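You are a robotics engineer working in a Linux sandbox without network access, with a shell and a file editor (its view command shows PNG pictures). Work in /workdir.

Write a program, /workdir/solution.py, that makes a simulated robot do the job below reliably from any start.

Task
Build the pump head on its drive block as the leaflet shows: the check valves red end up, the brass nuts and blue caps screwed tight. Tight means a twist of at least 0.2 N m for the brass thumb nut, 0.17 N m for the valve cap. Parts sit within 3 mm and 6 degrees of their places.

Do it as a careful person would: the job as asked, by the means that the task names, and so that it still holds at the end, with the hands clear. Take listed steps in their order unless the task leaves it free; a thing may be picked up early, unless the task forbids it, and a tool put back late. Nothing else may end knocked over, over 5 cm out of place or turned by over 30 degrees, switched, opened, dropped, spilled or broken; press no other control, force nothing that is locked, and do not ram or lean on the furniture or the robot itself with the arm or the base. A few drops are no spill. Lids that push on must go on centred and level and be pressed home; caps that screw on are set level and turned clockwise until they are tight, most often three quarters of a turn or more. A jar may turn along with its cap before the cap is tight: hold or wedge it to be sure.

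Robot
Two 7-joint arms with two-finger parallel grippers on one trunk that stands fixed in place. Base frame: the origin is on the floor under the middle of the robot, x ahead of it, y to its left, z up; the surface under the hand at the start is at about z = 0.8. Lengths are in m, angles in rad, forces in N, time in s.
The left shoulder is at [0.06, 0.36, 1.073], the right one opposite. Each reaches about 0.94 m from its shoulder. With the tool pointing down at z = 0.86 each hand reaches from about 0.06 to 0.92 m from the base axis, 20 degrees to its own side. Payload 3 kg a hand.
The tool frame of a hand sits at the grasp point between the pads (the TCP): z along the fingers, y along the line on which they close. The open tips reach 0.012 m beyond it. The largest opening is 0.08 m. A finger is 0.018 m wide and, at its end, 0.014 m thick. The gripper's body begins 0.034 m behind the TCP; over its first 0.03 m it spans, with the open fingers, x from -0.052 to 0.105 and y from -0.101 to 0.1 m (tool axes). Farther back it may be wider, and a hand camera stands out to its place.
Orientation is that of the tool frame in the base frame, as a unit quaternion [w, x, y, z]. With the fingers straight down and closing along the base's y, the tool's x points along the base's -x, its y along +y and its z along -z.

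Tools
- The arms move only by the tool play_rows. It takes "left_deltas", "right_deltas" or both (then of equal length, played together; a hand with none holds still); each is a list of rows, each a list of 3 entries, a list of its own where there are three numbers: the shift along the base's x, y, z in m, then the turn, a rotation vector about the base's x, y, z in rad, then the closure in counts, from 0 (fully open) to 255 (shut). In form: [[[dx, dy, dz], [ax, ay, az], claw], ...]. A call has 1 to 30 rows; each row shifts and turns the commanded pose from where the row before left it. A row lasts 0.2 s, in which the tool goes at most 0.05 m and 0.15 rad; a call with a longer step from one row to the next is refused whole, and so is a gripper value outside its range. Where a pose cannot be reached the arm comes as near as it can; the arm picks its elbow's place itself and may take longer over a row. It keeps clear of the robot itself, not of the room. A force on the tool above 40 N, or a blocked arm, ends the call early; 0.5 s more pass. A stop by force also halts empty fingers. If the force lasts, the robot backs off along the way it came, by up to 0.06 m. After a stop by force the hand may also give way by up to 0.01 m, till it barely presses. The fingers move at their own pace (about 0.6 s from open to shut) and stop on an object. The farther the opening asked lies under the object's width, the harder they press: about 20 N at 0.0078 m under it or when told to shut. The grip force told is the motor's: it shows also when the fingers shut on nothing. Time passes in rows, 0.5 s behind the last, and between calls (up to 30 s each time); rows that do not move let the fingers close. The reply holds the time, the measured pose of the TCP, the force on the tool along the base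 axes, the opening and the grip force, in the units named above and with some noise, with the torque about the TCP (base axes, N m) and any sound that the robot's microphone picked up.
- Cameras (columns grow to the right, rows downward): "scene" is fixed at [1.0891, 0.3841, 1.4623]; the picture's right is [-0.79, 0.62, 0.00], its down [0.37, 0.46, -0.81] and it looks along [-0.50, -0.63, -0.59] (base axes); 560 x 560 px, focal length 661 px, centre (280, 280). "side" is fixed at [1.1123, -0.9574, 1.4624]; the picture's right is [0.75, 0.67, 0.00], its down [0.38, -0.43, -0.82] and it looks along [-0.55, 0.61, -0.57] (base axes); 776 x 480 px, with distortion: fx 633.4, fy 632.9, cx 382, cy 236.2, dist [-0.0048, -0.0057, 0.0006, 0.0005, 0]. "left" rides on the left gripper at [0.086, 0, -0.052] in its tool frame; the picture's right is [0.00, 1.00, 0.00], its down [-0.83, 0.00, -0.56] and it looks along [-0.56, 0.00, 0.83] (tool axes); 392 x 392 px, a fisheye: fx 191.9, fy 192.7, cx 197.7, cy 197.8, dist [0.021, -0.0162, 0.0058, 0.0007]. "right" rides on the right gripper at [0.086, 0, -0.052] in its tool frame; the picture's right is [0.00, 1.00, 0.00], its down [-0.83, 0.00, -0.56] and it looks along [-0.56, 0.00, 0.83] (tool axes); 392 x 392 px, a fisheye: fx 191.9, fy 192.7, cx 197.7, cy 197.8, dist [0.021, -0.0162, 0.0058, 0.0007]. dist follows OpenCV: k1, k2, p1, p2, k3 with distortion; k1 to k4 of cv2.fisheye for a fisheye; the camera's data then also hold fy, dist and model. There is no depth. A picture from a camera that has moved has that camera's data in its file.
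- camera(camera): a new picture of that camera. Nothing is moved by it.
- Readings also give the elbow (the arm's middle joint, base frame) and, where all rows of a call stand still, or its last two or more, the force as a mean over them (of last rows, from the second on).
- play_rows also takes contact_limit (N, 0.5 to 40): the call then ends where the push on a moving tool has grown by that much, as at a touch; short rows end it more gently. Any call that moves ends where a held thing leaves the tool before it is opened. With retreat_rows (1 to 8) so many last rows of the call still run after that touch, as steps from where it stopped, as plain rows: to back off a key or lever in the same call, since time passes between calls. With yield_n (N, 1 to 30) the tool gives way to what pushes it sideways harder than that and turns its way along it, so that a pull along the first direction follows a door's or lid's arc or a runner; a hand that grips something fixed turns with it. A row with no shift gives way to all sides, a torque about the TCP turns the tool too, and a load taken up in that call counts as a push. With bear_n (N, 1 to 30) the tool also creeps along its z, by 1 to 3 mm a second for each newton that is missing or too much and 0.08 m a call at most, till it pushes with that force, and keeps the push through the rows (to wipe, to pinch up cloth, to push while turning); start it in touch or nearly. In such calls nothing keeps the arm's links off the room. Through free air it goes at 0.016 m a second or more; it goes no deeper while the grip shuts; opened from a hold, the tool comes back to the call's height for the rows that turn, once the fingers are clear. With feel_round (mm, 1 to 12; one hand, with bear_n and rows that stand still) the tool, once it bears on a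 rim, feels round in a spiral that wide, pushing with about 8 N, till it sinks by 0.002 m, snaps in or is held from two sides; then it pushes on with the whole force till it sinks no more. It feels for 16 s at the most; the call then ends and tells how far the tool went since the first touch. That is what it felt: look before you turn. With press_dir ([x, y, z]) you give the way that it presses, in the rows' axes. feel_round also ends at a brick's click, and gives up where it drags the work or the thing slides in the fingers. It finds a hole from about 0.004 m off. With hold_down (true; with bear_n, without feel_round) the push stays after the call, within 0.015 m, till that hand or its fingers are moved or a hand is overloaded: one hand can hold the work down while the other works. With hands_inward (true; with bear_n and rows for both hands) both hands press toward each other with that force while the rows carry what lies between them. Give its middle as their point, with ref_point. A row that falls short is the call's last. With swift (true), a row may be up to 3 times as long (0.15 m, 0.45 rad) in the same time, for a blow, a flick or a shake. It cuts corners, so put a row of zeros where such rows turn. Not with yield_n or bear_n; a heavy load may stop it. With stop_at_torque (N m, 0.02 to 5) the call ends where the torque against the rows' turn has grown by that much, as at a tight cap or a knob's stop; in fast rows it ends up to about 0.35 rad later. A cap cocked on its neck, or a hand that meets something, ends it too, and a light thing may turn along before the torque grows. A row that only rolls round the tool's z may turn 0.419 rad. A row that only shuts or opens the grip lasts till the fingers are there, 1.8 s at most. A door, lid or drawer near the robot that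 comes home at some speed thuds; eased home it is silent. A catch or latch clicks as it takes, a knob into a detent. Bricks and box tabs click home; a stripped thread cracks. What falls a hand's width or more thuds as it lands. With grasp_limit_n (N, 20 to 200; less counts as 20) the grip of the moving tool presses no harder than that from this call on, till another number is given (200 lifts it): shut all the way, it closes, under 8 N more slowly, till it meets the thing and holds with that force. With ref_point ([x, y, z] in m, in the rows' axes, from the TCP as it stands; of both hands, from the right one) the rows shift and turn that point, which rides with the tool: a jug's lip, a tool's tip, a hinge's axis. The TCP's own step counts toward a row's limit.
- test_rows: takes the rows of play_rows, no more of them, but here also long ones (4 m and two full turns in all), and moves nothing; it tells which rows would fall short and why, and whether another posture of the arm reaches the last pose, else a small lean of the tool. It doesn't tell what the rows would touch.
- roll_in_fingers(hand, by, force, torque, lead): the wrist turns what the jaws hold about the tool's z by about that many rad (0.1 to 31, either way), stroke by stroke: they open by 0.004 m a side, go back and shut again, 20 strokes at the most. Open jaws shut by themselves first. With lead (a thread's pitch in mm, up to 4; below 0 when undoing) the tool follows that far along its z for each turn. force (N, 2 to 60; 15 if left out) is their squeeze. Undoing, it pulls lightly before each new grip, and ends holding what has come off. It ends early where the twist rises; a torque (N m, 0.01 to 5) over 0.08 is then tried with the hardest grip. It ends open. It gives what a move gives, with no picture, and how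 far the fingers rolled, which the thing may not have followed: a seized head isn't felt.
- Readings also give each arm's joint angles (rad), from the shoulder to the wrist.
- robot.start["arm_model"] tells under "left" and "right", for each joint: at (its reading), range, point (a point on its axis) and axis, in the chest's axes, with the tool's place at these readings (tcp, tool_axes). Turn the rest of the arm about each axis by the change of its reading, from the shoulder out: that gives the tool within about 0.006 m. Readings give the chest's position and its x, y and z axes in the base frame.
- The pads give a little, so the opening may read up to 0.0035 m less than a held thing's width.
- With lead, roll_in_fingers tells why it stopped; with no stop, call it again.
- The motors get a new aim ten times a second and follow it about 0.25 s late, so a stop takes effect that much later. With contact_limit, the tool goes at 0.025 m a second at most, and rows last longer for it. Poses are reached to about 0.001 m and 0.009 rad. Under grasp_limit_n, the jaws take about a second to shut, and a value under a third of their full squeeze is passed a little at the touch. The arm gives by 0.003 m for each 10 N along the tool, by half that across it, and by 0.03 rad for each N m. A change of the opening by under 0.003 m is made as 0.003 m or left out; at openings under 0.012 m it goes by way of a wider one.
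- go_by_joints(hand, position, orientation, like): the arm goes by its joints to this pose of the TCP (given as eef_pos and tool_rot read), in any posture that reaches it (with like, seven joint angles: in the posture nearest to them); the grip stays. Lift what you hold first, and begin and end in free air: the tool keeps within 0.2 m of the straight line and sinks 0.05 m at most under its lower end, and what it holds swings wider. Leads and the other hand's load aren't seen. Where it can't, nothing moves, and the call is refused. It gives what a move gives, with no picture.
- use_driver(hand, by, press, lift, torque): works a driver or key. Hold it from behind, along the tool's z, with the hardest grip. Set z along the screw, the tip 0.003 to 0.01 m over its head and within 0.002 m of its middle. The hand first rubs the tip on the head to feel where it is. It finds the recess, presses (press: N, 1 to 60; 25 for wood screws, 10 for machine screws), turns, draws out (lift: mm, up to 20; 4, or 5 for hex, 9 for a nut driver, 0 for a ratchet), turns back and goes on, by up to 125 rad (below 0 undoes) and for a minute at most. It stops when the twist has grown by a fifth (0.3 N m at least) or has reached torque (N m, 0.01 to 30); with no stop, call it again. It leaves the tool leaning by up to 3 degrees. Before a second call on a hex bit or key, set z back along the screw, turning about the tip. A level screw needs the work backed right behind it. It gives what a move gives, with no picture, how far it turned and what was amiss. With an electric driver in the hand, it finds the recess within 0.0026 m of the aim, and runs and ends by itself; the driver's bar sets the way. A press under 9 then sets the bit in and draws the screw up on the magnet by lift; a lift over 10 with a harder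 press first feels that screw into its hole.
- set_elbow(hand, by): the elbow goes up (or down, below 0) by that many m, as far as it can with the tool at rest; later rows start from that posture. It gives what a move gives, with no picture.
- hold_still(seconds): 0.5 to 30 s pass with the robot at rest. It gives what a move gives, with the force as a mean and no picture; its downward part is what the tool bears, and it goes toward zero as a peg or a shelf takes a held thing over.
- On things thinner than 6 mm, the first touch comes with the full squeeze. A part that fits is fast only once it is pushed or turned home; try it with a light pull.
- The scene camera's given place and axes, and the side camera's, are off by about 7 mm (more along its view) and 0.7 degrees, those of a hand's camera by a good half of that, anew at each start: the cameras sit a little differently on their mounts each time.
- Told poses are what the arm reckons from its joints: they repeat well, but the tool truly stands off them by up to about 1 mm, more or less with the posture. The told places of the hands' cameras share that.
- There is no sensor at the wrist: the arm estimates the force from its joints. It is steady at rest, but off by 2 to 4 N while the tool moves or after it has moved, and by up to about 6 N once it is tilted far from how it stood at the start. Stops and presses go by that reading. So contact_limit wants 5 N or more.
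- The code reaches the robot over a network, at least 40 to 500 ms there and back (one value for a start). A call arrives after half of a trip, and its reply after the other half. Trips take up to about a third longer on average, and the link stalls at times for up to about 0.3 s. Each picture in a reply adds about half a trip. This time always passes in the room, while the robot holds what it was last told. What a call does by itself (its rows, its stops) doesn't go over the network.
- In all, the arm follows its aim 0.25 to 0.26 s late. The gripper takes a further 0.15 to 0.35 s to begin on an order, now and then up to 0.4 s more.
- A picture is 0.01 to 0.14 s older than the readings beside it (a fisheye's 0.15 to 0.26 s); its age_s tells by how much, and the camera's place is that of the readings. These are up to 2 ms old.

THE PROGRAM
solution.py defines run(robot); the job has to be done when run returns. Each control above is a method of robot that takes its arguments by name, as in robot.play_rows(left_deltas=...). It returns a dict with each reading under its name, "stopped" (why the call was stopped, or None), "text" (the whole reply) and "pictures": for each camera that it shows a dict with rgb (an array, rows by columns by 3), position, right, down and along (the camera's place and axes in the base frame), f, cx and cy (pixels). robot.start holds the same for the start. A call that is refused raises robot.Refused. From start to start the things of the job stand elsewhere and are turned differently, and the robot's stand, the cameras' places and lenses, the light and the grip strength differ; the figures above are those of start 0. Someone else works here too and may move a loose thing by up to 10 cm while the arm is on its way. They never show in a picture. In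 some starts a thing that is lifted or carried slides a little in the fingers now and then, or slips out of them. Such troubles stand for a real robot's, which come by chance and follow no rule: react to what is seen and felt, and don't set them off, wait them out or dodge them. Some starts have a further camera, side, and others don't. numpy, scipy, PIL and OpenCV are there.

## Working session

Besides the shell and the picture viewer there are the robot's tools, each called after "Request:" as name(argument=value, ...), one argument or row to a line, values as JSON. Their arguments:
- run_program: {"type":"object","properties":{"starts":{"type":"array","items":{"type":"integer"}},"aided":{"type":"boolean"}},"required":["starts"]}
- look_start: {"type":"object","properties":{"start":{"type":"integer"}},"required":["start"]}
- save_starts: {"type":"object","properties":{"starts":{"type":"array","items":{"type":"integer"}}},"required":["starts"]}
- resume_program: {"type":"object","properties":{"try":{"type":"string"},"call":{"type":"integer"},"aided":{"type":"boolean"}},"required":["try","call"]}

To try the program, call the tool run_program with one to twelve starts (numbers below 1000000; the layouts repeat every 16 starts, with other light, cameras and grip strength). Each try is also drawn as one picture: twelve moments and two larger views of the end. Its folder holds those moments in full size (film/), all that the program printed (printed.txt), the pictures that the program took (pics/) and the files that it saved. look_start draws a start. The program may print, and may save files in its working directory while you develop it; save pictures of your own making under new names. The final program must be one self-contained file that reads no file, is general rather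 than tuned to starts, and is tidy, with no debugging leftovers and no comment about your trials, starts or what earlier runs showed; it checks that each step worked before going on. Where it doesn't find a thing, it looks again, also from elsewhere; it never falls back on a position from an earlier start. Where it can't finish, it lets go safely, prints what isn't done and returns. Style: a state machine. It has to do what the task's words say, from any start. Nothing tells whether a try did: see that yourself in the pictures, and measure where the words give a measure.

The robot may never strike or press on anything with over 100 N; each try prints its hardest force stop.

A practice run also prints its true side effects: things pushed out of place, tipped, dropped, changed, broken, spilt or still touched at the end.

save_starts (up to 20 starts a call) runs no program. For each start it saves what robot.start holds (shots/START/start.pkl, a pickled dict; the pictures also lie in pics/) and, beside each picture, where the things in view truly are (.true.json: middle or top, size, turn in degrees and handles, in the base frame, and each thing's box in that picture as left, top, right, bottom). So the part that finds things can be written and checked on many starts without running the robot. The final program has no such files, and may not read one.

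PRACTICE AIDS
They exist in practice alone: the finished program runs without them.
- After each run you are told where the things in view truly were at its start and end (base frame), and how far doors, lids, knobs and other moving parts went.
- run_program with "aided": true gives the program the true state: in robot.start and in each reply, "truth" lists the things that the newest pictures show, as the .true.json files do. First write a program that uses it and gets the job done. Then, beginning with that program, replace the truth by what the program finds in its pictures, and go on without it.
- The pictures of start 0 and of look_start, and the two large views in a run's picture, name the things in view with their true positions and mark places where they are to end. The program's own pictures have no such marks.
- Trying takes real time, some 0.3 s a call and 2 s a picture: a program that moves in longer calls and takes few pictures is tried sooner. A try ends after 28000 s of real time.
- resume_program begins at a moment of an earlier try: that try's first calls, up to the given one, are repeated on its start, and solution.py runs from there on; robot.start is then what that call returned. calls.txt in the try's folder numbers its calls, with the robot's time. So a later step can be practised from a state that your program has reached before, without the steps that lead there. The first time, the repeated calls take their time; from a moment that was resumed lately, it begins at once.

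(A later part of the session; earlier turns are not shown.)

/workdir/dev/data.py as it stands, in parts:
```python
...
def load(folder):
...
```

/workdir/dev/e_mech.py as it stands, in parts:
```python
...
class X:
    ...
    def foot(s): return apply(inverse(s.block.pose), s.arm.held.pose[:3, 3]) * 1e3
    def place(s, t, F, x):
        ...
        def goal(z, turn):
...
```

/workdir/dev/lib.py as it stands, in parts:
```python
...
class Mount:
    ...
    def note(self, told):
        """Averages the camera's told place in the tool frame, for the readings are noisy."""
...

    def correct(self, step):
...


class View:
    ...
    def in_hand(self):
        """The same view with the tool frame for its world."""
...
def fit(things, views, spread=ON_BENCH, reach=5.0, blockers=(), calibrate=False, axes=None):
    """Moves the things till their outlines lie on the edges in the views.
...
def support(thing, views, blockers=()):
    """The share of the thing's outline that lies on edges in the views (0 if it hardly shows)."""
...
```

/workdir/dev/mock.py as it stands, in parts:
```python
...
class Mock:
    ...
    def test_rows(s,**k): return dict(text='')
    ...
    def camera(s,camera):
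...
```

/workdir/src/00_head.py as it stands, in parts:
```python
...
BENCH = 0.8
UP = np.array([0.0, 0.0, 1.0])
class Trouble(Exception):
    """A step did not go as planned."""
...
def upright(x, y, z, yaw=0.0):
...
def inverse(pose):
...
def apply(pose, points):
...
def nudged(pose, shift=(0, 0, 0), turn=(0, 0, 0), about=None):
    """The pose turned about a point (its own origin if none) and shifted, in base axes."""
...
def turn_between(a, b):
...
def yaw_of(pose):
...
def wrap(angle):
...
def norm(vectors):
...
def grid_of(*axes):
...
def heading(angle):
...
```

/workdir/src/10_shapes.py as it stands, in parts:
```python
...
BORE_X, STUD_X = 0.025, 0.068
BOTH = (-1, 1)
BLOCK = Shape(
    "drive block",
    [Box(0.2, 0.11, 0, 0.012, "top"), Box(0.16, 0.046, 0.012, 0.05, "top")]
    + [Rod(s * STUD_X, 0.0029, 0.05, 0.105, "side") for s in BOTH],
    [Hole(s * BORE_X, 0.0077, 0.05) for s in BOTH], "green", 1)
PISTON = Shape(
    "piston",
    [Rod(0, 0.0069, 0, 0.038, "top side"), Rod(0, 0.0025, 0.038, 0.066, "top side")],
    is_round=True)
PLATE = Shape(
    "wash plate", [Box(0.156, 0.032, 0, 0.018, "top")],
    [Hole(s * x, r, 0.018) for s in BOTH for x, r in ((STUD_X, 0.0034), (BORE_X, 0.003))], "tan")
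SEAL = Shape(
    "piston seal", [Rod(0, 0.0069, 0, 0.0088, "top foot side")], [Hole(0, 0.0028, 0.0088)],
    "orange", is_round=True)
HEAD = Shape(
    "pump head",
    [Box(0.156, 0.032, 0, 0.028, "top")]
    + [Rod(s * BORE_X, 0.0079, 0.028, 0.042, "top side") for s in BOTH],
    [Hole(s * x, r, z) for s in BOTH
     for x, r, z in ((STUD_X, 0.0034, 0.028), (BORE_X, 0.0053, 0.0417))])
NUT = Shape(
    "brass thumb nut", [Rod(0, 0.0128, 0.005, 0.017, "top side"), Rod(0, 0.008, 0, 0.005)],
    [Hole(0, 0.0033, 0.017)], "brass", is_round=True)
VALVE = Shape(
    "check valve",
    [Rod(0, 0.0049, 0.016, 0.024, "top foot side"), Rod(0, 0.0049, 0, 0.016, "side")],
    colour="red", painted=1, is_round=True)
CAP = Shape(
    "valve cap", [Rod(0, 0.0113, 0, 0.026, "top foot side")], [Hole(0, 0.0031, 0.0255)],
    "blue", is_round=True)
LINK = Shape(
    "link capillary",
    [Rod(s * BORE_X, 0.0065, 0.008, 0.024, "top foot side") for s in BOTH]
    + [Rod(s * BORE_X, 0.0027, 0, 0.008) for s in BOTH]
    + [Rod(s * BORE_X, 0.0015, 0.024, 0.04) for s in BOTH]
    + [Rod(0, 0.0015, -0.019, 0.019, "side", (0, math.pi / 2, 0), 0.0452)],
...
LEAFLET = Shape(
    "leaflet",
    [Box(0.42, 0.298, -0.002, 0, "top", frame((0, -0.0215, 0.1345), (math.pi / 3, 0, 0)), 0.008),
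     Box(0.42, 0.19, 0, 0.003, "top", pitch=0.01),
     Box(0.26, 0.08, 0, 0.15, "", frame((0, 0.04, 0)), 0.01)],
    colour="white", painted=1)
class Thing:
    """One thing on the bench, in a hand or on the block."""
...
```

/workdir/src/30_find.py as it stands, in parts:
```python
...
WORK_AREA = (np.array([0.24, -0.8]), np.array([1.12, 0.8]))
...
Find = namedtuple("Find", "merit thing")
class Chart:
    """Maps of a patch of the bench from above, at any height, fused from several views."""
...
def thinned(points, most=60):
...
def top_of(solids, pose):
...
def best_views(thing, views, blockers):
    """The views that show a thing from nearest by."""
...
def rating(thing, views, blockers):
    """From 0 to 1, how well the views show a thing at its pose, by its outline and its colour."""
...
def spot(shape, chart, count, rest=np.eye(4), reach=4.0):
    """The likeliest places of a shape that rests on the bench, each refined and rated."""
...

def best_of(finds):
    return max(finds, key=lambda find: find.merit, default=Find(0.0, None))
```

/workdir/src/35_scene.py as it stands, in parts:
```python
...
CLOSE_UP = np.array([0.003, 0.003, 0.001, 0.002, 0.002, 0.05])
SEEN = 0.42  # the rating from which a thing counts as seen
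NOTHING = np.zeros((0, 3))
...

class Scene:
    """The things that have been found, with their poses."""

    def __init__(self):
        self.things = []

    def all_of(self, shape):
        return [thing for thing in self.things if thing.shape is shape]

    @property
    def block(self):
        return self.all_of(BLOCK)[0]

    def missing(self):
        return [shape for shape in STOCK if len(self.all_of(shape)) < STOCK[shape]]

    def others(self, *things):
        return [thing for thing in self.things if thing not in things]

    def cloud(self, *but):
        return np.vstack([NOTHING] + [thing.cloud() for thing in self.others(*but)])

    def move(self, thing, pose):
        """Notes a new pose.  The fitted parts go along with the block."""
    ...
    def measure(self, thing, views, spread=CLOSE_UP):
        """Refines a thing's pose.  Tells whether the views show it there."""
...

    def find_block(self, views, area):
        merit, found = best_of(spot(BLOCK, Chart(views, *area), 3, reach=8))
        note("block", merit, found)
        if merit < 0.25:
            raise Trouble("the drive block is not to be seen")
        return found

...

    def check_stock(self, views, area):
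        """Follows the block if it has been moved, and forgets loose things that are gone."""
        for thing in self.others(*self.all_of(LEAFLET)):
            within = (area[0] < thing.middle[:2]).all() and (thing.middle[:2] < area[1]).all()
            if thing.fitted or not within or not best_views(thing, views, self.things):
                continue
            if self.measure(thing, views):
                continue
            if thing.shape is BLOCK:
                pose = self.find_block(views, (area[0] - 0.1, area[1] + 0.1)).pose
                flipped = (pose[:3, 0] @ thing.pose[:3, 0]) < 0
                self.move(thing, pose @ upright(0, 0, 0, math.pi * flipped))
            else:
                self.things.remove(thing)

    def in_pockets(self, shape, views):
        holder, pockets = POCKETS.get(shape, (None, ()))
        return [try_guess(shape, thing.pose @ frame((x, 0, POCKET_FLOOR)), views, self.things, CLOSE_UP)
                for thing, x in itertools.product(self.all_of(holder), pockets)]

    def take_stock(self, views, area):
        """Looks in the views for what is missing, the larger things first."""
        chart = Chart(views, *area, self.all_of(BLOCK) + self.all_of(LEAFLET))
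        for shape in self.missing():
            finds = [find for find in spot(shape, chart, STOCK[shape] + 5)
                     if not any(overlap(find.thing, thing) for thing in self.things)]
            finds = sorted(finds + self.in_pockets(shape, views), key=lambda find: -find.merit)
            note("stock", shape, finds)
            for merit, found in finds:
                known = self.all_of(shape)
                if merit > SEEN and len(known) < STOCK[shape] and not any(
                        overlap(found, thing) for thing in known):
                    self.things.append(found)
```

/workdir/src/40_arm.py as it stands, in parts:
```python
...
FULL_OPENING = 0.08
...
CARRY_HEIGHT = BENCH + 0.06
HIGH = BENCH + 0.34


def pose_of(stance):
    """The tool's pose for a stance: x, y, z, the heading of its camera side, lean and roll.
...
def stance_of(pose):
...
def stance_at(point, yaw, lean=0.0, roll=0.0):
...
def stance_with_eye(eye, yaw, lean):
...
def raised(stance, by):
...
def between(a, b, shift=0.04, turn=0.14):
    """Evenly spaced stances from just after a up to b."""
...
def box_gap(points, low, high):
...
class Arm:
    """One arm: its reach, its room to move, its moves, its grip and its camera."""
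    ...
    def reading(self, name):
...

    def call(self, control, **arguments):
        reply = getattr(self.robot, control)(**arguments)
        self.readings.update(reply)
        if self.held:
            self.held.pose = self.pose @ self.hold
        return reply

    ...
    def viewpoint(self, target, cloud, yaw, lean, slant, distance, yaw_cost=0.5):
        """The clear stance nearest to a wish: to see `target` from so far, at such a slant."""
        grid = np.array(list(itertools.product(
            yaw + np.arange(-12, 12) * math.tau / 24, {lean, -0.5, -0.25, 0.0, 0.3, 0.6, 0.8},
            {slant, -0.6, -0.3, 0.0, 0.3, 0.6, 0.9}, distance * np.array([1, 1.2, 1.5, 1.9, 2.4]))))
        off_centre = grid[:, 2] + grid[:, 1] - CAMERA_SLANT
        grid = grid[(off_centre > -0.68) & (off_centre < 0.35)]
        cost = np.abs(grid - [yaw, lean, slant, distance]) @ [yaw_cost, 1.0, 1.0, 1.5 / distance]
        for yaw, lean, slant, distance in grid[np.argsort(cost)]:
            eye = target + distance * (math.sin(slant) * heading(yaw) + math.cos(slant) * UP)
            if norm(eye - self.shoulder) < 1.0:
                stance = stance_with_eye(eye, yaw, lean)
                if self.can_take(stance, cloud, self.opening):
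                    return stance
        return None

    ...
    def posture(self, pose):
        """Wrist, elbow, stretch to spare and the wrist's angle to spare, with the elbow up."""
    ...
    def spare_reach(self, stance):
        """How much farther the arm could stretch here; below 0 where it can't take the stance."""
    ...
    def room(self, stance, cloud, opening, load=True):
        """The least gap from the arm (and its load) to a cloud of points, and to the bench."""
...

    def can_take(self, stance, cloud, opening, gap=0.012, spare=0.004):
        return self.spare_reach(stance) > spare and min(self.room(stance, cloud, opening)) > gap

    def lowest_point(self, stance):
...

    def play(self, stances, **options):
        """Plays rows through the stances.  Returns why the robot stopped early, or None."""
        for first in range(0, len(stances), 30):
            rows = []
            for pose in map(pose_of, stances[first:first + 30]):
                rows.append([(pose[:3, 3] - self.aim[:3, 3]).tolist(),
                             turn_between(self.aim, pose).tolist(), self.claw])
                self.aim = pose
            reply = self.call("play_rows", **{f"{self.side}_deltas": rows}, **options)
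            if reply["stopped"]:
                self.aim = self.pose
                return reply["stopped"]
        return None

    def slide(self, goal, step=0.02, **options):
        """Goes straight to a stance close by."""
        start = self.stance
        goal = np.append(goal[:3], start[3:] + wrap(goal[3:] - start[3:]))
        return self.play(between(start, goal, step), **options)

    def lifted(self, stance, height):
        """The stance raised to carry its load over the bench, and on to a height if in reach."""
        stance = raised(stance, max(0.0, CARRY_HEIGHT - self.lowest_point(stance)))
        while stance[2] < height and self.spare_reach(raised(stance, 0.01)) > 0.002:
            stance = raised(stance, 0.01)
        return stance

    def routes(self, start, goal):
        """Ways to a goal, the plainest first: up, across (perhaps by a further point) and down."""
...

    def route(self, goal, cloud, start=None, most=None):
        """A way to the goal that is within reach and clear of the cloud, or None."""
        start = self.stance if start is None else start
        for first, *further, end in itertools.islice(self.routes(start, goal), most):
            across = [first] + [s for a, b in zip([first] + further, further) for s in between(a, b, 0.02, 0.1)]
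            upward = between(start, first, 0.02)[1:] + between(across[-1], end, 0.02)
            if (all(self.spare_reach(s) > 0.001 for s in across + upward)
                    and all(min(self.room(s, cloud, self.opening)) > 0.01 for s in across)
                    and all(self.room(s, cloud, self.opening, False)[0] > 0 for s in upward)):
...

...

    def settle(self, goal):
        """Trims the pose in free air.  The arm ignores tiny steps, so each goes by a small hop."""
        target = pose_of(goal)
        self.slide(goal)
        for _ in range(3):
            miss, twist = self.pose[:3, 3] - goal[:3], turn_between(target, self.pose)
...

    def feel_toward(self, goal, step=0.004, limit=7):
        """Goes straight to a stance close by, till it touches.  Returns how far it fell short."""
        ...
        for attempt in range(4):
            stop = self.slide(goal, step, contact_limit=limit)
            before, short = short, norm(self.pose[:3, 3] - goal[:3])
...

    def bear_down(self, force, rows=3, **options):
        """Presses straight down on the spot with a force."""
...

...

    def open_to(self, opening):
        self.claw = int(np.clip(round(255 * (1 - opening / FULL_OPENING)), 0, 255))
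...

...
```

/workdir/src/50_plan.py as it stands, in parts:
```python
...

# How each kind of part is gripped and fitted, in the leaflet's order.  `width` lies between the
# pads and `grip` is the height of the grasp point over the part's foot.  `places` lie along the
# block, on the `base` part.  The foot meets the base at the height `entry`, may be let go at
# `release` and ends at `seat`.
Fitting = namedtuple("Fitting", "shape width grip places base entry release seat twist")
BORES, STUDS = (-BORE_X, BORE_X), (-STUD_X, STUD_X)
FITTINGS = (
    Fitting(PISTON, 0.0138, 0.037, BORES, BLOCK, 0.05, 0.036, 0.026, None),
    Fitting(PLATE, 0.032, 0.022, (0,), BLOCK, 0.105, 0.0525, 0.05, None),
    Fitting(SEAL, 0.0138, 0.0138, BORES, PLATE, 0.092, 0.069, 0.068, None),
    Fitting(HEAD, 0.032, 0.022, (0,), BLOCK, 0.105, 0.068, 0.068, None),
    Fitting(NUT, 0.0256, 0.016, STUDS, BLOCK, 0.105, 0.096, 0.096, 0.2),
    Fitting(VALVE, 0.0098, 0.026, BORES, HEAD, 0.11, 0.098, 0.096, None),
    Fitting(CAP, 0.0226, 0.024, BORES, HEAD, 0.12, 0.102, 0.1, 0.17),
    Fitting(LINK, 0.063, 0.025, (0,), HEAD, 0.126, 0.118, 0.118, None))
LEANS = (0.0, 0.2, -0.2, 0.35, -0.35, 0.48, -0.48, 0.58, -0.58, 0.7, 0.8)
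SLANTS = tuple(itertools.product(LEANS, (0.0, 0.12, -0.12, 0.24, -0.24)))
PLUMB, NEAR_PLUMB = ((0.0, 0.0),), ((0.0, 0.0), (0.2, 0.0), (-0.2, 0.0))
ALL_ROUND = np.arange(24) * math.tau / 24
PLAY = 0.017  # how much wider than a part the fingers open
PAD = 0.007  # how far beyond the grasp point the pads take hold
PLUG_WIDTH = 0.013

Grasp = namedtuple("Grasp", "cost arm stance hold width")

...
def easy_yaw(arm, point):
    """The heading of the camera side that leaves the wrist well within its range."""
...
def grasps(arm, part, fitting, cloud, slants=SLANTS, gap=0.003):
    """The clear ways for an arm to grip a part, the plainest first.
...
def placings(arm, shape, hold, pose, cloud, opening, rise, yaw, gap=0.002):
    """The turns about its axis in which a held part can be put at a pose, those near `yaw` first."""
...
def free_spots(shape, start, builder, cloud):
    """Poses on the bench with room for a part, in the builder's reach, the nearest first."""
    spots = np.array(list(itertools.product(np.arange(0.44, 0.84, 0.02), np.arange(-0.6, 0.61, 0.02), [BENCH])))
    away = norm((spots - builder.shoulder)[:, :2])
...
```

```bash
cd /workdir && python3 - <<'E'
p='src/35_scene.py'; s=open(p).read()
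a=s.index('    def find_block(self'); b=s.index('    def check_stock(')
s=s[:a]+'''    def calibrate(self, block, views):
        """Corrects the cameras' mounts on the block.  Tells whether the views then agree."""
        before = {view.mount: view.mount.error for view in views}
        trial = Thing(BLOCK, block.pose)
        for reach in (9, 4):
            fit([trial], views, reach=reach, blockers=self.others(block), calibrate=True)
        merit = rating(trial, views, self.others(block))
        note("calibrate", merit, trial, views)
        if merit > SEEN:
            self.move(block, trial.pose)
        else:
            for mount, error in before.items():
                mount.correct(error - mount.error)
        return merit > SEEN

    def find_landmarks(self, views):
        """Finds the block and the leaflet, and roughly calibrates the cameras."""
        self.things = []
        finds = ranked(spot(BLOCK, Chart(views, *WORK_AREA), 3, reach=8))
        block = next((thing for _, thing in finds if self.calibrate(thing, views)), None)
        if block is None:
            raise Trouble("the drive block is not to be seen")
        finds = ranked(Find(support(thing, best_views(thing, views, [])), thing)
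                       for _, thing in spot(LEAFLET, Chart(views, *WORK_AREA), 5, reach=10))
        note("leaflet", finds)
        if not finds or finds[0].merit < 0.55:
            raise Trouble("the leaflet is not to be seen")
        self.things = [block, finds[0].thing]

    def follow_block(self, views):
        """Finds the block again, near where it was."""
        block = self.block
        finds = ranked(spot(BLOCK, Chart(views, *around(block.middle, 0.25)), 3, reach=6))
        note("block", finds)
        if finds and finds[0].merit > SEEN:
            pose = finds[0].thing.pose
            self.move(block, pose @ upright(0, 0, 0, math.pi * (pose[:3, 0] @ block.pose[:3, 0] < 0)))

'''+s[b:]
a=s.index('            if self.measure(thing, views):\n'); b=s.index('    def in_pockets')
s=s[:a]+'''            if self.measure(thing, views):
                continue
            if thing.shape is BLOCK:
                self.follow_block(views)
            else:
                self.things.remove(thing)

'''+s[b:]
s=s.replace("finds = sorted(finds + self.in_pockets(shape, views), key=lambda find: -find.merit)","finds = ranked(finds + self.in_pockets(shape, views))")
s=s.replace('''class Scene:''','''def around(point, distance):
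    return point[:2] - distance, point[:2] + distance


class Scene:''')
open(p,'w').write(s)
p='src/30_find.py'; s=open(p).read()
a=s.index('def best_of(')
s=s[:a]+'''def ranked(finds):
    return sorted(finds, key=lambda find: -find.merit)
'''
open(p,'w').write(s)

p='src/40_arm.py'; s=open(p).read()
s=s.replace('''HIGH = BENCH + 0.34
''','''HIGH = BENCH + 0.34
STIFFNESS = 3300  # N for each m that the arm gives along the tool
''')
s=s.replace('''    def call(self, control, **arguments):''','''    @property
    def push(self):
        """The force with which the tool bears down."""
        return self.reading("force")[2]

    def call(self, control, **arguments):''')
s=s.replace('''        grid = np.array(list(itertools.product(
            yaw + np.arange(-12, 12) * math.tau / 24, {lean, -0.5, -0.25, 0.0, 0.3, 0.6, 0.8},
            {slant, -0.6, -0.3, 0.0, 0.3, 0.6, 0.9}, distance * np.array([1, 1.2, 1.5, 1.9, 2.4]))))''','''        grid = grid_of(yaw + np.arange(-12, 12) * math.tau / 24, {lean, -0.25, 0.0, 0.3, 0.6},
                       {slant, -0.6, -0.3, 0.0, 0.3, 0.6, 0.9}, distance * np.array([1, 1.2, 1.5, 1.9, 2.4]))''')
s=s.replace('''                if self.can_take(stance, cloud, self.opening):
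                    return stance''','''                if self.can_take(stance, cloud, 0.085):
                    return stance''')
s=s.replace('''    def can_take(self, stance, cloud, opening, gap=0.012, spare=0.004):
        return self.spare_reach(stance) > spare and min(self.room(stance, cloud, opening)) > gap
''','''    def can_take(self, stance, cloud, over_bench=0.012):
        if self.spare_reach(stance) < 0.004:
            return False
        gap, floor = self.room(stance, cloud, self.opening)
        return gap > 0.012 and floor > over_bench

    def holding(self, part, hold, width):
        """A stand-in for this arm with a part in its fingers, to plan with."""
        arm = copy.copy(self)
        arm.readings = {**self.readings, f"{self.side}_grip_width": width}
        arm.held, arm.hold = part, hold
        return arm
''')
a=s.index('    def play(self'); b=s.index('    def slide(')
s=s[:a]+'''    def rows(self, stances):
        poses = [self.aim] + [pose_of(stance) for stance in stances]
        return {f"{self.side}_deltas": [
            [(b[:3, 3] - a[:3, 3]).tolist(), turn_between(a, b).tolist(), self.claw]
            for a, b in zip(poses, poses[1:])]}

    def play(self, stances, **options):
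        """Plays rows through the stances.  Returns why the robot stopped early, or None."""
        for first in range(0, len(stances), 30):
            batch = stances[first:first + 30]
            reply = self.call("play_rows", **self.rows(batch), **options)
            if reply["stopped"] or "out of reach" in reply["text"]:
                self.aim = self.pose
                return reply["stopped"] or "out of reach"
            self.aim = pose_of(batch[-1])
        return None

    def glide(self, stances):
        """Goes through stances in free air, and comes to rest at the last."""
        for _ in range(3):
            stop = self.play(stances + stances[-1:] * 2)
            if stop:
                raise Trouble(f"the {self.side} arm did not get through ({stop})")
            if norm(self.pose[:3, 3] - stances[-1][:3]) < 0.002:
                return
            self.aim = self.pose
            stances = self.line_to(stances[-1])
        raise Trouble(f"the {self.side} arm fell short")

    def line_to(self, goal, step=0.02):
        start = self.stance
        return between(start, np.append(goal[:3], start[3:] + wrap(goal[3:] - start[3:])), step)

'''+s[b:]
a=s.index('    def slide('); b=s.index('    def lifted(')
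s=s[:a]+s[b:]
a=s.index('    def route(self'); b=s.index('    def settle(')
s=s[:a]+'''    def clear_ways(self, start, goal, cloud, most=None):
        """The routes to a goal that are within reach and clear of the cloud, row by row."""
        for first, *further, end in itertools.islice(self.routes(start, goal), most):
            legs = zip([first] + further, further)
            across = [first] + [s for a, b in legs for s in between(a, b, 0.02, 0.1)]
            upward = between(start, first, 0.02)[1:] + between(across[-1], end, 0.02)
            if (all(self.spare_reach(s) > 0.001 for s in across + upward)
                    and all(min(self.room(s, cloud, self.opening)) > 0.01 for s in across)
                    and all(self.room(s, cloud, self.opening, False)[0] > 0 for s in upward)):
                corners, way = [start, first] + further + [end], []
                for a, b in zip(corners, corners[1:]):
                    if norm(b - a) > 1e-4:
                        way += between(a, b, 0.04 if norm((b - a)[:2]) > 1e-4 else 0.025) + [b]
                yield way or [end]

    def try_travel(self, goal, cloud):
        """Goes to a stance by a clear way.  Tells whether there was one."""
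        for way in itertools.islice(self.clear_ways(self.stance, goal, cloud), 12):
            if "every row is in reach" in self.robot.test_rows(**self.rows(thinned(np.array(way), 30)))["text"]:
                self.glide(way)
                sag = self.posture(self.pose)[1][2] - self.reading("elbow")[2]
                if sag > 0.04:
                    self.call("set_elbow", hand=self.side, by=float(sag))
                return True
        return False

    def travel(self, goal, cloud):
        if not self.try_travel(goal, cloud):
            raise Trouble(f"the {self.side} arm has no clear way")

'''+s[b:]
s=s.replace('''        self.slide(goal)
        for _ in range(3):''','''        self.play(self.line_to(goal))
        for _ in range(3):''')
s=s.replace("stop = self.slide(goal, step, contact_limit=limit)","stop = self.play(self.line_to(goal, step), contact_limit=limit)")
a=s.index('    def bear_down(')
s=s[:a]+'''    def feel_round(self):
        """Bears down lightly and feels for the hole under the load."""
        stop = self.play([self.stance] * 3, bear_n=8, press_dir=[0, 0, -1], feel_round=3)
        self.aim = self.pose if stop else nudged(self.pose, -UP * max(0.0, self.push) / STIFFNESS)

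    def press(self, force):
        """Goes down step by step till it bears with about that force."""
        for _ in range(10):
            missing = min(force - self.push, 12)
            if missing < 2.5:
                return
            if self.play([raised(self.stance, -missing / STIFFNESS)]):
                break
        raise Trouble(f"the {self.side} hand could not press as it should")

    def rise(self, by):
        self.glide(between(self.stance, raised(self.stance, by), 0.015))

    def open_to(self, opening):
        self.claw = int(np.clip(round(255 * (1 - opening / FULL_OPENING)), 0, 255))
        self.play([self.stance])

    def release(self, opening):
        self.held = None
        self.open_to(opening)
'''
open(p,'w').write(s)

p='src/50_plan.py'; s=open(p).read()
a=s.index('# How each kind'); b=s.index('LEANS = ')
s=s[:a]+'''# How each kind of part is gripped and fitted, in the leaflet's order.  `width` lies between the
# pads and `grip` is the height of the grasp point over the part's foot.  `places` lie along the
# block, on the `base` part.  The foot meets the base at the height `entry`, slides in as far as
# `stop` and ends at `seat`: by itself, along a thread of some `pitch` till it takes a `twist`,
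# or under the finger tips, which then stand `tips` apart on its top.
Fitting = namedtuple("Fitting", "shape width grip places base entry stop seat tips pitch twist",
                     defaults=(0, 0, 0))
BORES, STUDS = (-BORE_X, BORE_X), (-STUD_X, STUD_X)
FITTINGS = (
    Fitting(PISTON, 0.0138, 0.037, BORES, BLOCK, 0.05, 0.036, 0.026),
    Fitting(PLATE, 0.032, 0.022, (0,), BLOCK, 0.105, 0.0525, 0.05),
    Fitting(SEAL, 0.0138, 0.0138, BORES, PLATE, 0.092, 0.069, 0.068),
    Fitting(HEAD, 0.032, 0.022, (0,), BLOCK, 0.105, 0.068, 0.068),
    Fitting(NUT, 0.0256, 0.016, STUDS, BLOCK, 0.105, 0.1018, 0.096, 0.016, 0.001, 0.2),
    Fitting(VALVE, 0.0098, 0.026, BORES, HEAD, 0.11, 0.098, 0.096),
    Fitting(CAP, 0.0226, 0.024, BORES, HEAD, 0.12, 0.1084, 0.104, 0.013, 0.0015, 0.17),
    Fitting(LINK, 0.063, 0.025, (0,), HEAD, 0.13, 0.127, 0.122, 0.055))
'''+s[b:]
s=s.replace("spots = np.array(list(itertools.product(np.arange(0.44, 0.84, 0.02), np.arange(-0.6, 0.61, 0.02), [BENCH])))","spots = grid_of(np.arange(0.44, 0.84, 0.02), np.arange(-0.6, 0.61, 0.02), [BENCH])")
s+='''

def clear_sector(arm, stance, sink, cloud, opening):
    """The headings between which the hand can turn on the spot while it sinks by so much."""
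    def clear(yaw):
        turned = stance_at(stance[:3], yaw)
        return all(arm.spare_reach(s) > 0.001 and arm.room(s, cloud, opening, False)[0] > 0.0015
                   for s in (turned, raised(turned, -sink)))

    low, high = ([stance[3], *itertools.takewhile(clear, stance[3] + sign * ALL_ROUND[1:])][-1]
                 for sign in BOTH)
    easy = stance[3] + wrap(easy_yaw(arm, stance[:3]) - stance[3])
    middle = min(max(easy, low + STROKE / 2), high - STROKE / 2)
    return max(low, middle - STROKE / 2), min(high, middle + STROKE / 2)
'''
s=s.replace("PLUG_WIDTH = 0.013\n","PLUG_WIDTH = 0.013\nSTROKE = 3.0  # the most that the wrist turns in one go\n")
open(p,'w').write(s)
E
cat > src/60_job.py <<'E'

# ---------------------------------------------------------------------------- the job

ON_BLOCK = np.array([0.0006, 0.0006, 0.0004, 0.001, 0.001, 0.007])
SEATED = np.array([0.001, 0.001, 0.003, 0.002, 0.002, 0.01])
IN_HAND = np.array([0.0002, 0.0006, 0.0002, 0.002, 0.004, 0.003])
SLID = np.array([0.004, 0.0006, 0.004, 0.004, 0.1, 0.004])
OVERHEAD = 0.13
TIPS = 0.012  # how far the finger tips reach beyond the grasp point
MOST_TRIES = 14

# Places of the left camera over the bench (mirrored for the right one), high up and lower down.
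HIGH_LOOKS = ((0.45, 0.5, math.pi), (0.45, 0.15, math.pi), (0.72, 0.15, -1.57), (0.72, 0.5, -1.57))
LOW_LOOKS = ((0.48, 0.1), (0.66, 0.1), (0.85, 0.1), (0.85, 0.33), (0.66, 0.33), (0.48, 0.33),
             (0.52, 0.56), (0.78, 0.56))
# Looks at the block: heading against the way out from the shoulder, lean, slant and distance.
BLOCK_LOOKS = ((-1.57, 0, 0.55, 0.17), (3.14, 0, 0.55, 0.17), (3.14, 0.4, 0, 0.17),
               (3.14, -0.3, 0.8, 0.2), (1.57, 0, 0, 0.14), (1.57, 0, 0.55, 0.17))


class Job:
    """The state machine.  Each state is a method that returns the next state."""

    def __init__(self, robot):
        self.robot = robot
        readings = dict(robot.start)
        self.arms = [Arm(robot, side, readings) for side in ("left", "right")]
        self.arm = self.builder = None
        self.scene = Scene()
        self.survey_views = []
        self.steps = [(fitting, x) for fitting in FITTINGS for x in fitting.places]
        self.fitting = self.x = self.part = self.grasp = self.spot = self.turn = None
        self.lost_at = None
        self.to_turn = self.twists = 0
        self.tries = 0
        self.doubts = []

    def run(self):
        state = self.survey
        while state:
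            try:
                state = state()
            except (Trouble, self.robot.Refused) as trouble:
                print(f"{state.__name__}: {trouble}")
                self.tries += 1
                state = self.recover
            if self.tries > MOST_TRIES:
                state = self.finish()

    # Where things belong

    def base(self):
        return self.scene.all_of(self.fitting.base)[0]

    def place_at(self, height, turn=0.0):
        """The pose of the present part over its place, with its foot so high on the block."""
        base = self.base().pose
        x, y, _ = apply(base, (self.x, 0, 0))
        return upright(x, y, self.scene.block.pose[2, 3] + height, yaw_of(base) + turn)

    def holding_at(self, pose):
        return stance_of(pose @ inverse(self.arm.hold))

    def foot_height(self):
        return self.part.pose[2, 3] - self.scene.block.pose[2, 3]

    def obstacles(self):
        return self.scene.cloud(*(arm.held for arm in self.arms))

    # Looking

    def use(self, arm):
        """Makes this the working arm, with the other one out of its way."""
        if self.arm not in (arm, None):
            self.park(self.arm)
        self.arm = arm

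    def park(self, arm):
        side = math.copysign(0.55, arm.shoulder[1])
        arm.travel(stance_at((0.46, side, HIGH + 0.04), math.pi), self.obstacles())

    def look_at(self, target, yaw=None, lean=0.3, slant=0.0, distance=0.24):
        """A view of a point, from as near to the wish as the arm can get; none if it can't."""
        arm, cloud = self.arm, self.obstacles()
        wish = (arm.stance[3], lean, slant, distance, 0.1) if yaw is None else (yaw, lean, slant, distance)
        stance = arm.viewpoint(target, cloud, *wish)
        return [arm.look()] if stance is not None and arm.try_travel(stance, cloud) else []

    def views_about(self, stance):
        """Views from both sides of a stance and then from the stance itself, where the arm ends."""
        arm, cloud = self.arm, self.obstacles()
        while min(arm.room(stance, cloud, arm.opening)) < 0.011 and stance[2] < HIGH:
            stance = raised(stance, 0.005)
        ahead, aside = heading(stance[3] + np.array([0, math.pi / 2]))
        views = []
        for a, b, c in ((-0.06, 0.04, 0), (-0.06, -0.04, 0), (-0.06, 0, 0.02), (0, 0.06, 0),
                        (0, -0.06, 0), (0.04, 0.04, 0), (0.04, -0.04, 0), (0, 0, 0.05)):
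            other = np.append(stance[:3] + a * ahead + b * aside + c * UP, stance[3:])
            if len(views) < 2 and arm.can_take(other, cloud) and arm.try_travel(other, cloud):
                views.append(self.look())
        arm.travel(stance, cloud)
        return views + [self.look()]

    def look(self):
        """A view from where the arm stands, in which any load has to sit as it did."""
        view = self.arm.look()
        if self.arm.held:
            self.check_hold(view)
        return view

    def check_hold(self, view):
        """Makes sure that the part still sits in the fingers as it did, and returns its hold."""
        arm = self.arm
        if abs(arm.opening - self.grasp.width) > 0.0035:
            raise Trouble(f"the {self.part.shape.name} is not in the fingers")
        views = [view.in_hand()]
        kept = Thing(self.part.shape, arm.hold)
        fit([kept], views, IN_HAND, reach=3)
        note("hold", kept, views)
        return kept.pose

    def lose(self, thing):
        print(f"the {thing.shape.name} is not where it was")
        self.lost_at = thing.middle
        self.tries += 1
        return self.search

    # Planning

    def ways_to_fit(self, hold, gap=0.002):
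        fitting, builder = self.fitting, self.builder
        return placings(builder, fitting.shape, hold, self.place_at(fitting.stop),
                        self.scene.cloud(self.part), fitting.width + 0.009, OVERHEAD - fitting.stop,
                        easy_yaw(builder, self.scene.block.middle), gap)

    def direct_grasp(self, part, cloud, slants, gap):
        """The plainest grasp from which the builder can fit the part, or None."""
        for grasp in grasps(self.builder, part, self.fitting, cloud, slants, gap):
            if (grasp.cost < 0.5 and grasp.width == self.fitting.width
                    and next(self.ways_to_fit(grasp.hold), None) is not None):
                return grasp
        return None

    def find_spot(self, arm, start):
        """A pose on the bench where a laden arm can put its part, for the builder to take."""
        shape, cloud = self.fitting.shape, self.scene.cloud(self.part)
        for pose in itertools.islice(free_spots(shape, self.part.pose, self.builder, cloud), 400):
            turn = next(placings(arm, shape, arm.hold, pose, cloud, arm.opening + PLAY, 0.07,
                                 start[3], 0.008), None)
            if turn is None or not self.direct_grasp(Thing(shape, pose), cloud, PLUMB, 0.01):
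                continue
            pose = pose @ upright(0, 0, 0, turn)
            if next(arm.clear_ways(start, stance_of(pose @ inverse(arm.hold)), cloud, 12), None):
                return pose
        return None

    # States: finding the things

    def survey(self):
        """Looks over the bench from high up, for the block and the leaflet."""
        self.arm, self.survey_views = None, []
        for arm in self.arms:
            arm.rise(max(0.0, HIGH - arm.stance[2]))
            self.park(arm)
        shift = 0.05 * heading(2.4 * self.tries) * bool(self.tries)
        for arm in self.arms:
            self.use(arm)
            side = math.copysign(1, arm.shoulder[1])
            for x, y, yaw in HIGH_LOOKS:
                stance = stance_with_eye(shift + (x, side * y, 0), side * yaw, 0.3)
                if arm.try_travel(raised(stance, HIGH - stance[2]), NOTHING):
                    self.survey_views.append(arm.look())
        self.scene.find_landmarks(self.survey_views)
        return self.calibrate

    def calibrate(self):
        """Looks at the block from all round with each camera."""
        block = self.scene.block
        self.survey_views = []
        for arm in reversed(self.arms):
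            self.use(arm)
            top = apply(block.pose, (0, 0, 0.05))
            outward = math.atan2(*(top - arm.shoulder)[1::-1])
            views = [view for yaw, *wish in BLOCK_LOOKS for view in self.look_at(top, outward + yaw, *wish)]
            if len(views) < 3 or not self.scene.calibrate(block, views):
                raise Trouble(f"the {arm.side} camera does not agree with the drive block")
            self.survey_views += views
        self.builder = min(self.arms, key=lambda arm: norm(arm.shoulder - block.middle))
        return self.sweep

    def sweep(self):
        """Looks over the whole bench from lower down, and takes stock of the parts."""
        views, self.survey_views = self.survey_views, []
        shift = 0.05 * heading(2.4 * self.tries) * bool(self.tries)
        for arm in sorted(self.arms, key=lambda arm: arm is not self.arm):
            self.use(arm)
            arm.open_to(FULL_OPENING)
            for x, y in LOW_LOOKS:
                views += self.look_at(shift + (x, math.copysign(y, arm.shoulder[1]), BENCH))
        self.scene.check_stock(views, WORK_AREA)
        self.scene.take_stock(views, WORK_AREA)
        if self.scene.missing() and self.tries < 2:
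            self.tries += 1
            return self.sweep
        return self.choose

    def search(self):
        """Looks around the place where something went astray."""
        centre = np.append(self.lost_at[:2], BENCH)
        if norm(centre - self.arm.shoulder) > 0.9:
            self.use(min(self.arms, key=lambda arm: norm(centre - arm.shoulder)))
        self.arm.open_to(FULL_OPENING)
        views = self.look_at(centre, distance=0.2)
        for angle in np.arange(4) * math.pi / 2 + 0.8 * self.tries:
            views += self.look_at(centre + 0.08 * heading(angle), distance=0.2)
        self.scene.check_stock(views, around(centre, 0.12))
        self.scene.take_stock(views, around(centre, 0.2))
        return self.choose

    # States: fetching a part

    def choose(self):
        """Takes up the next step."""
        if not self.steps:
            return self.finish
        self.fitting, self.x = self.steps[0]
        if self.loose_parts():
            return self.plan
        print(f"no {self.fitting.shape.name} is known")
        self.tries += 3
        return self.sweep

    def loose_parts(self):
        """The parts of the present kind that are yet to be fitted, the handiest first."""
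        loose = [thing for thing in self.scene.all_of(self.fitting.shape) if not thing.fitted]
        return sorted(loose, key=lambda thing: norm(thing.middle - self.scene.block.middle))

    def plan(self):
        """Finds a grasp from which a part can be fitted, else one to bring it within reach."""
        cloud, self.spot = self.scene.cloud(), None
        for self.part in self.loose_parts():
            self.grasp = self.direct_grasp(self.part, cloud, PLUMB if self.fitting.pitch else NEAR_PLUMB, 0.004)
            if self.grasp:
                return self.approach
        for self.part in self.loose_parts():
            options = [grasp for arm in self.arms
                       for grasp in itertools.islice(grasps(arm, self.part, self.fitting, cloud), 3)]
            for grasp in sorted(options, key=lambda g: g.cost + 0.3 * (g.arm is not self.builder)):
                self.grasp = grasp
                self.spot = self.find_spot(grasp.arm.holding(self.part, grasp.hold, grasp.width), grasp.stance)
                if self.spot is not None:
                    return self.approach
        return self.drag

    def approach(self):
        """Goes over the part and measures it from close by."""
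        self.use(self.grasp.arm)
        self.arm.open_to(FULL_OPENING)
        part, before = self.part, self.part.pose
        views = self.views_about(raised(self.grasp.stance, 0.055))
        if not self.scene.measure(part, views):
            return self.lose(part)
        part.pose = upright(*part.pose[:3, 3], yaw_of(part.pose))
        self.grasp = self.grasp._replace(
            stance=stance_of(part.pose @ inverse(before) @ pose_of(self.grasp.stance)))
        return self.pick

    def pick(self):
        """Grips the part and lifts it."""
        arm, part, (_, _, stance, hold, width) = self.arm, self.part, self.grasp
        arm.open_to(width + PLAY)
        arm.glide(arm.line_to(raised(stance, 0.04)))
        if arm.feel_toward(stance, 0.005) > 0.004:
            raise Trouble(f"something is in the way of the {part.shape.name}")
        arm.settle(stance)
        view = arm.look()
        note("between", part, view)
        if support(part, [view], self.scene.things) < 0.2:
            raise Trouble(f"the {part.shape.name} is not between the fingers")
        arm.open_to(0)
        miss = apply(inverse(pose_of(stance)), arm.pose[:3, 3])
        arm.held, arm.hold = part, nudged(hold, -miss * [1, 0, 1])
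        arm.rise(0.025)
        arm.hold[1, 3] = self.check_hold(arm.look())[1, 3]
        return self.carry if self.spot is None else self.set_down

    def set_down(self):
        """Puts the part down on its free spot of the bench."""
        arm, part = self.arm, self.part
        stance = self.holding_at(self.spot)
        arm.travel(raised(stance, 0.015), self.obstacles())
        self.look()
        arm.feel_toward(raised(stance, -0.002), 0.002, 6)
        arm.release(self.grasp.width + PLAY)
        part.pose = upright(*part.pose[:2, 3], BENCH, yaw_of(part.pose))
        arm.rise(0.05)
        self.tries += 1
        return self.plan

    def drag(self):
        """Draws a bar that no hand can grip toward the robot, under the finger tips."""
        part = self.part
        if part.shape not in (PLATE, HEAD):
            raise Trouble(f"no hand can get at the {part.shape.name}")
        self.use(min(self.arms, key=lambda arm: norm(arm.shoulder - part.middle)))
        arm = self.arm
        arm.open_to(FULL_OPENING)
        views = self.views_about(raised(drag_stance(arm, part), 0.06))
        if not self.scene.measure(part, views):
            return self.lose(part)
        stance, shift = drag_stance(arm, part), drag_shift(arm, part, self.scene.cloud(part))
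        arm.open_to(0)
        arm.travel(raised(stance, 0.015), self.obstacles())
        arm.feel_toward(raised(stance, 0.003))
        arm.press(12)
        arm.play(arm.line_to(np.append(arm.stance[:3] + shift, arm.stance[3:]), 0.005))
        arm.rise(0.04)
        part.pose = nudged(part.pose, shift)
        self.lost_at = part.middle
        self.tries += 2
        return self.search

    # States: fitting a part

    def carry(self):
        """Brings the part over its place, and measures the place from there."""
        self.turn = next(self.ways_to_fit(self.arm.hold, 0.0), None)
        if self.turn is None:
            raise Trouble("the hand has no room at the block")
        height = max(OVERHEAD, self.fitting.entry + 0.022)
        self.measure_place(self.views_about(self.holding_at(self.place_at(height, self.turn))))
        return self.insert

    def measure_place(self, views):
        for thing, spread in {self.scene.block: CLOSE_UP, self.base(): ON_BLOCK}.items():
            if not self.scene.measure(thing, views, CLOSE_UP if thing.shape is BLOCK else spread):
                self.lost_at = thing.middle
                raise Trouble(f"the {thing.shape.name} is not where it was")

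    def insert(self):
        """Lowers the part onto its place; where it catches on a rim, it feels for the hole."""
        arm, fitting = self.arm, self.fitting
        over, home = (self.holding_at(self.place_at(height, self.turn))
                      for height in (fitting.entry + 0.004, fitting.stop))
        if arm.feel_toward(over, 0.005) > 0.004:
            raise Trouble("something is in the way over the block")
        arm.settle(over)
        view = self.look()
        note("over", self.scene.block, view)
        arm.feel_toward(home, 0.003)
        note("insert", self.foot_height(), arm.push)
        for attempt in range(4):
            if self.foot_height() < fitting.stop + 0.0018 and (attempt or not fitting.pitch):
                break
            if attempt == 3:
                raise Trouble(f"the {self.part.shape.name} does not go in")
            arm.feel_round()
            note("felt", self.foot_height(), arm.push)
        self.look()
        if not fitting.pitch:
            return self.let_go
        self.to_turn, self.twists = math.tau * ((fitting.stop - fitting.seat) / fitting.pitch + 0.6), 0
        return self.screw

    def screw(self):
        """Turns the part down its thread, stroke by stroke."""
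        arm, fitting, part = self.arm, self.fitting, self.part
        opening, first_grip = fitting.width + 0.007, arm.held is part
        arm.held, part.fitted = None, True
        x, y, z = arm.pose[:3, 3] if first_grip else apply(part.pose, (0, 0, fitting.grip))
        lowest = self.place_at(fitting.seat)[2, 3] + fitting.grip
        stance = stance_at((x, y, z), arm.stance[3])
        low, high = clear_sector(arm, stance, z - lowest, self.scene.cloud(part), opening)
        note("sector", low, high, stance)
        if high - low < 0.4:
            raise Trouble(f"the hand has no room to turn the {part.shape.name}")
        start = stance_at(arm.stance[:3], max(low, stance[3]))
        while self.to_turn > 0:
            if not first_grip:
                start = stance_at((x, y, z), high)
                arm.open_to(opening)
                arm.roll_to(start)
                arm.open_to(0)
                if abs(arm.opening - fitting.width) > 0.0035:
                    raise Trouble(f"the {part.shape.name} is not on its thread")
            first_grip, angle = False, min(start[3] - low, max(self.to_turn, 0.5))
            sink = min(fitting.pitch * angle / math.tau, max(0.0, z - lowest))
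            arm.roll_by(-angle, -sink)
            z, self.to_turn = z - sink, self.to_turn - angle
            note("stroke", arm.push)
        part.pose = upright(x, y, z - fitting.grip)
        arm.open_to(opening)
        return self.tighten

    def bear_on_top(self, yaw, force):
        """Presses the finger tips on the part's top.  Returns how far it stands over its seat."""
        arm, fitting = self.arm, self.fitting
        top = top_of(fitting.shape.painted, self.place_at(fitting.seat)) + TIPS
        over = stance_at((*self.part.pose[:2, 3], top + fitting.stop - fitting.seat + 0.002), yaw)
        arm.rise(max(0.0, over[2] - arm.stance[2]))
        arm.roll_to(over)
        arm.open_to(fitting.tips)
        arm.settle(over)
        arm.press(force)
        return arm.pose[2, 3] - top

    def tighten(self):
        """Twists the part tight under the finger tips, which pass on more than the pads do."""
        arm, fitting = self.arm, self.fitting
        low, high = clear_sector(arm, arm.stance, 0.0, self.scene.cloud(self.part), fitting.width + 0.007)
        proud = self.bear_on_top(high, 26)
        end = arm.stance - [0, 0, 0, min(1.4, high - low), 0, 0]
        felt = arm.play(between(arm.stance, end, turn=0.07), stop_at_torque=fitting.twist + 0.03)
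        note("twist", proud, arm.push, felt)
        if felt:
            arm.press(26)
            arm.play(between(arm.stance, np.append(arm.stance[:3], arm.stance[3:] - [wrap(arm.stance[3] - end[3]), 0, 0]), turn=0.07))
        note("twisted", arm.push)
        arm.rise(0.02)
        arm.open_to(fitting.width + 0.007)
        self.twists += 1
        if felt and proud < 0.0015:
            return self.inspect
        if self.twists == 4:
            self.doubts.append(f"a {self.part.shape.name} was not felt to be tight")
            return self.inspect
        self.to_turn = math.tau * (0.5 + max(0.0, proud) / fitting.pitch)
        return self.screw

    def let_go(self):
        self.arm.release(self.fitting.width + 0.009)
        self.part.pose, self.part.fitted = self.place_at(self.fitting.seat, self.turn), True
        if self.fitting.tips:
            return self.push_home
        self.arm.rise(0.03)
        return self.inspect

    def push_home(self):
        """Presses both plugs of the link into the caps."""
        proud = self.bear_on_top(self.arm.stance[3], 15)
        note("push", proud, self.arm.push)
        for force in (22, 29, 35):
            self.arm.press(force)
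            note("push", self.arm.pose[2, 3], self.arm.push)
        self.arm.rise(0.04)
        return self.inspect

    def inspect(self):
        """Checks by sight that the part sits at its place."""
        self.arm.open_to(FULL_OPENING)
        views = self.views_about(raised(self.arm.stance, 0.02))
        self.measure_place(views)
        part = self.part
        part.pose = seat = self.place_at(self.fitting.seat, self.turn)
        if not self.scene.measure(part, views, SEATED):
            part.fitted = False
            return self.lose(part)
        note("seated", (part.pose - seat)[:3, 3])
        self.steps.pop(0)
        self.tries = 0
        return self.choose

    # States: trouble, and the end

    def recover(self):
        """Gets the hand clear after a setback, puts down what it holds, and looks again."""
        arm = self.arm or self.arms[0]
        arm.aim = arm.pose
        if self.builder is None:
            return self.survey
        if arm.held and arm.opening > 0.004 and arm.reading("gripper_force") > 5:
            self.spot = self.find_spot(arm, arm.stance)
            if self.spot is None:
                raise Trouble(f"there is no room to put the {arm.held.shape.name} down")
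            return self.set_down
        arm.release(max(arm.opening, self.grasp.width + 0.009) if self.grasp else FULL_OPENING)
        arm.rise(arm.lifted(arm.stance, min(arm.stance[2] + 0.05, HIGH))[2] - arm.stance[2])
        if self.part is None:
            return self.sweep
        if self.part.fitted and self.part.shape is self.fitting.shape:
            return self.inspect
        self.lost_at = self.part.middle
        return self.search

    def finish(self):
        """Takes the hands away, and tells what is not done."""
        try:
            self.park(self.arm)
        except (Trouble, self.robot.Refused) as trouble:
            print(f"finish: {trouble}")
        for fitting, _ in self.steps:
            print(f"not done: a {fitting.shape.name} is not fitted")
        for doubt in self.doubts:
            print(f"not sure: {doubt}")
        if not self.steps:
            print("the pump head is built")


def run(robot):
    Job(robot).run()
E
cat >> src/50_plan.py <<'E'


def drag_stance(arm, part):
    """The stance in which the shut fingers, leaning outward, touch the top of a bar."""
    top = apply(part.pose, (0, 0, part.shape.solids[0].high[2]))
    outward = math.atan2(*(top - arm.shoulder)[1::-1])
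    for beyond in (0.008, 0.004, 0.0, -0.004, -0.008):
        stance = stance_at(top + (beyond - 0.002) * heading(outward) + 0.015 * UP, outward, 0.8)
        if min(arm.spare_reach(raised(stance, by)) for by in (-0.004, 0.06)) > 0.002:
            return stance
    raise Trouble(f"the {part.shape.name} is out of reach")


def drag_shift(arm, part, cloud):
    """The shift toward the arm along which a part meets nothing."""
    inward = math.atan2(*(arm.shoulder - part.middle)[1::-1])
    stance = drag_stance(arm, part)
    for length, turn in itertools.product((0.08, 0.06, 0.04), (0, 0.3, -0.3, 0.6, -0.6, 0.9, -0.9)):
        way = np.linspace(0, length, 9)[:, None] * heading(inward + turn)
        if all(box_gap(apply(inverse(part.pose), cloud - shift) * [1, 1, 0], part.shape.low, part.shape.high).min() > 0.012
               and arm.room(np.append(stance[:3] + shift, stance[3:]), cloud, 0.0)[0] > 0.004 for shift in way[1:]):
            return way[-1]
    raise Trouble(f"there is no room to draw the {part.shape.name} nearer")
E
python3 - <<'E'
p='/workdir/src/40_arm.py'; s=open(p).read()
s=s.replace('''    def open_to(self''','''    def roll_by(self, angle, lift=0.0):
        """Turns the upright tool on the spot."""
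        stop = self.play(between(self.stance, self.stance + [0, 0, lift, angle, 0, 0], turn=0.35))
        if stop:
            raise Trouble(f"the {self.side} wrist did not get round ({stop})")

    def roll_to(self, goal):
        """Turns the empty hand on the spot and then shifts it a little, to a stance."""
        if norm(self.pose[:3, 3] - self.aim[:3, 3]) > 0.0015:
            self.aim = self.pose
        self.roll_by(goal[3] - self.stance[3])
        self.play(self.line_to(goal, 0.01))

    def open_to(self''')
open(p,'w').write(s)
E
```

```text
(no output)
```

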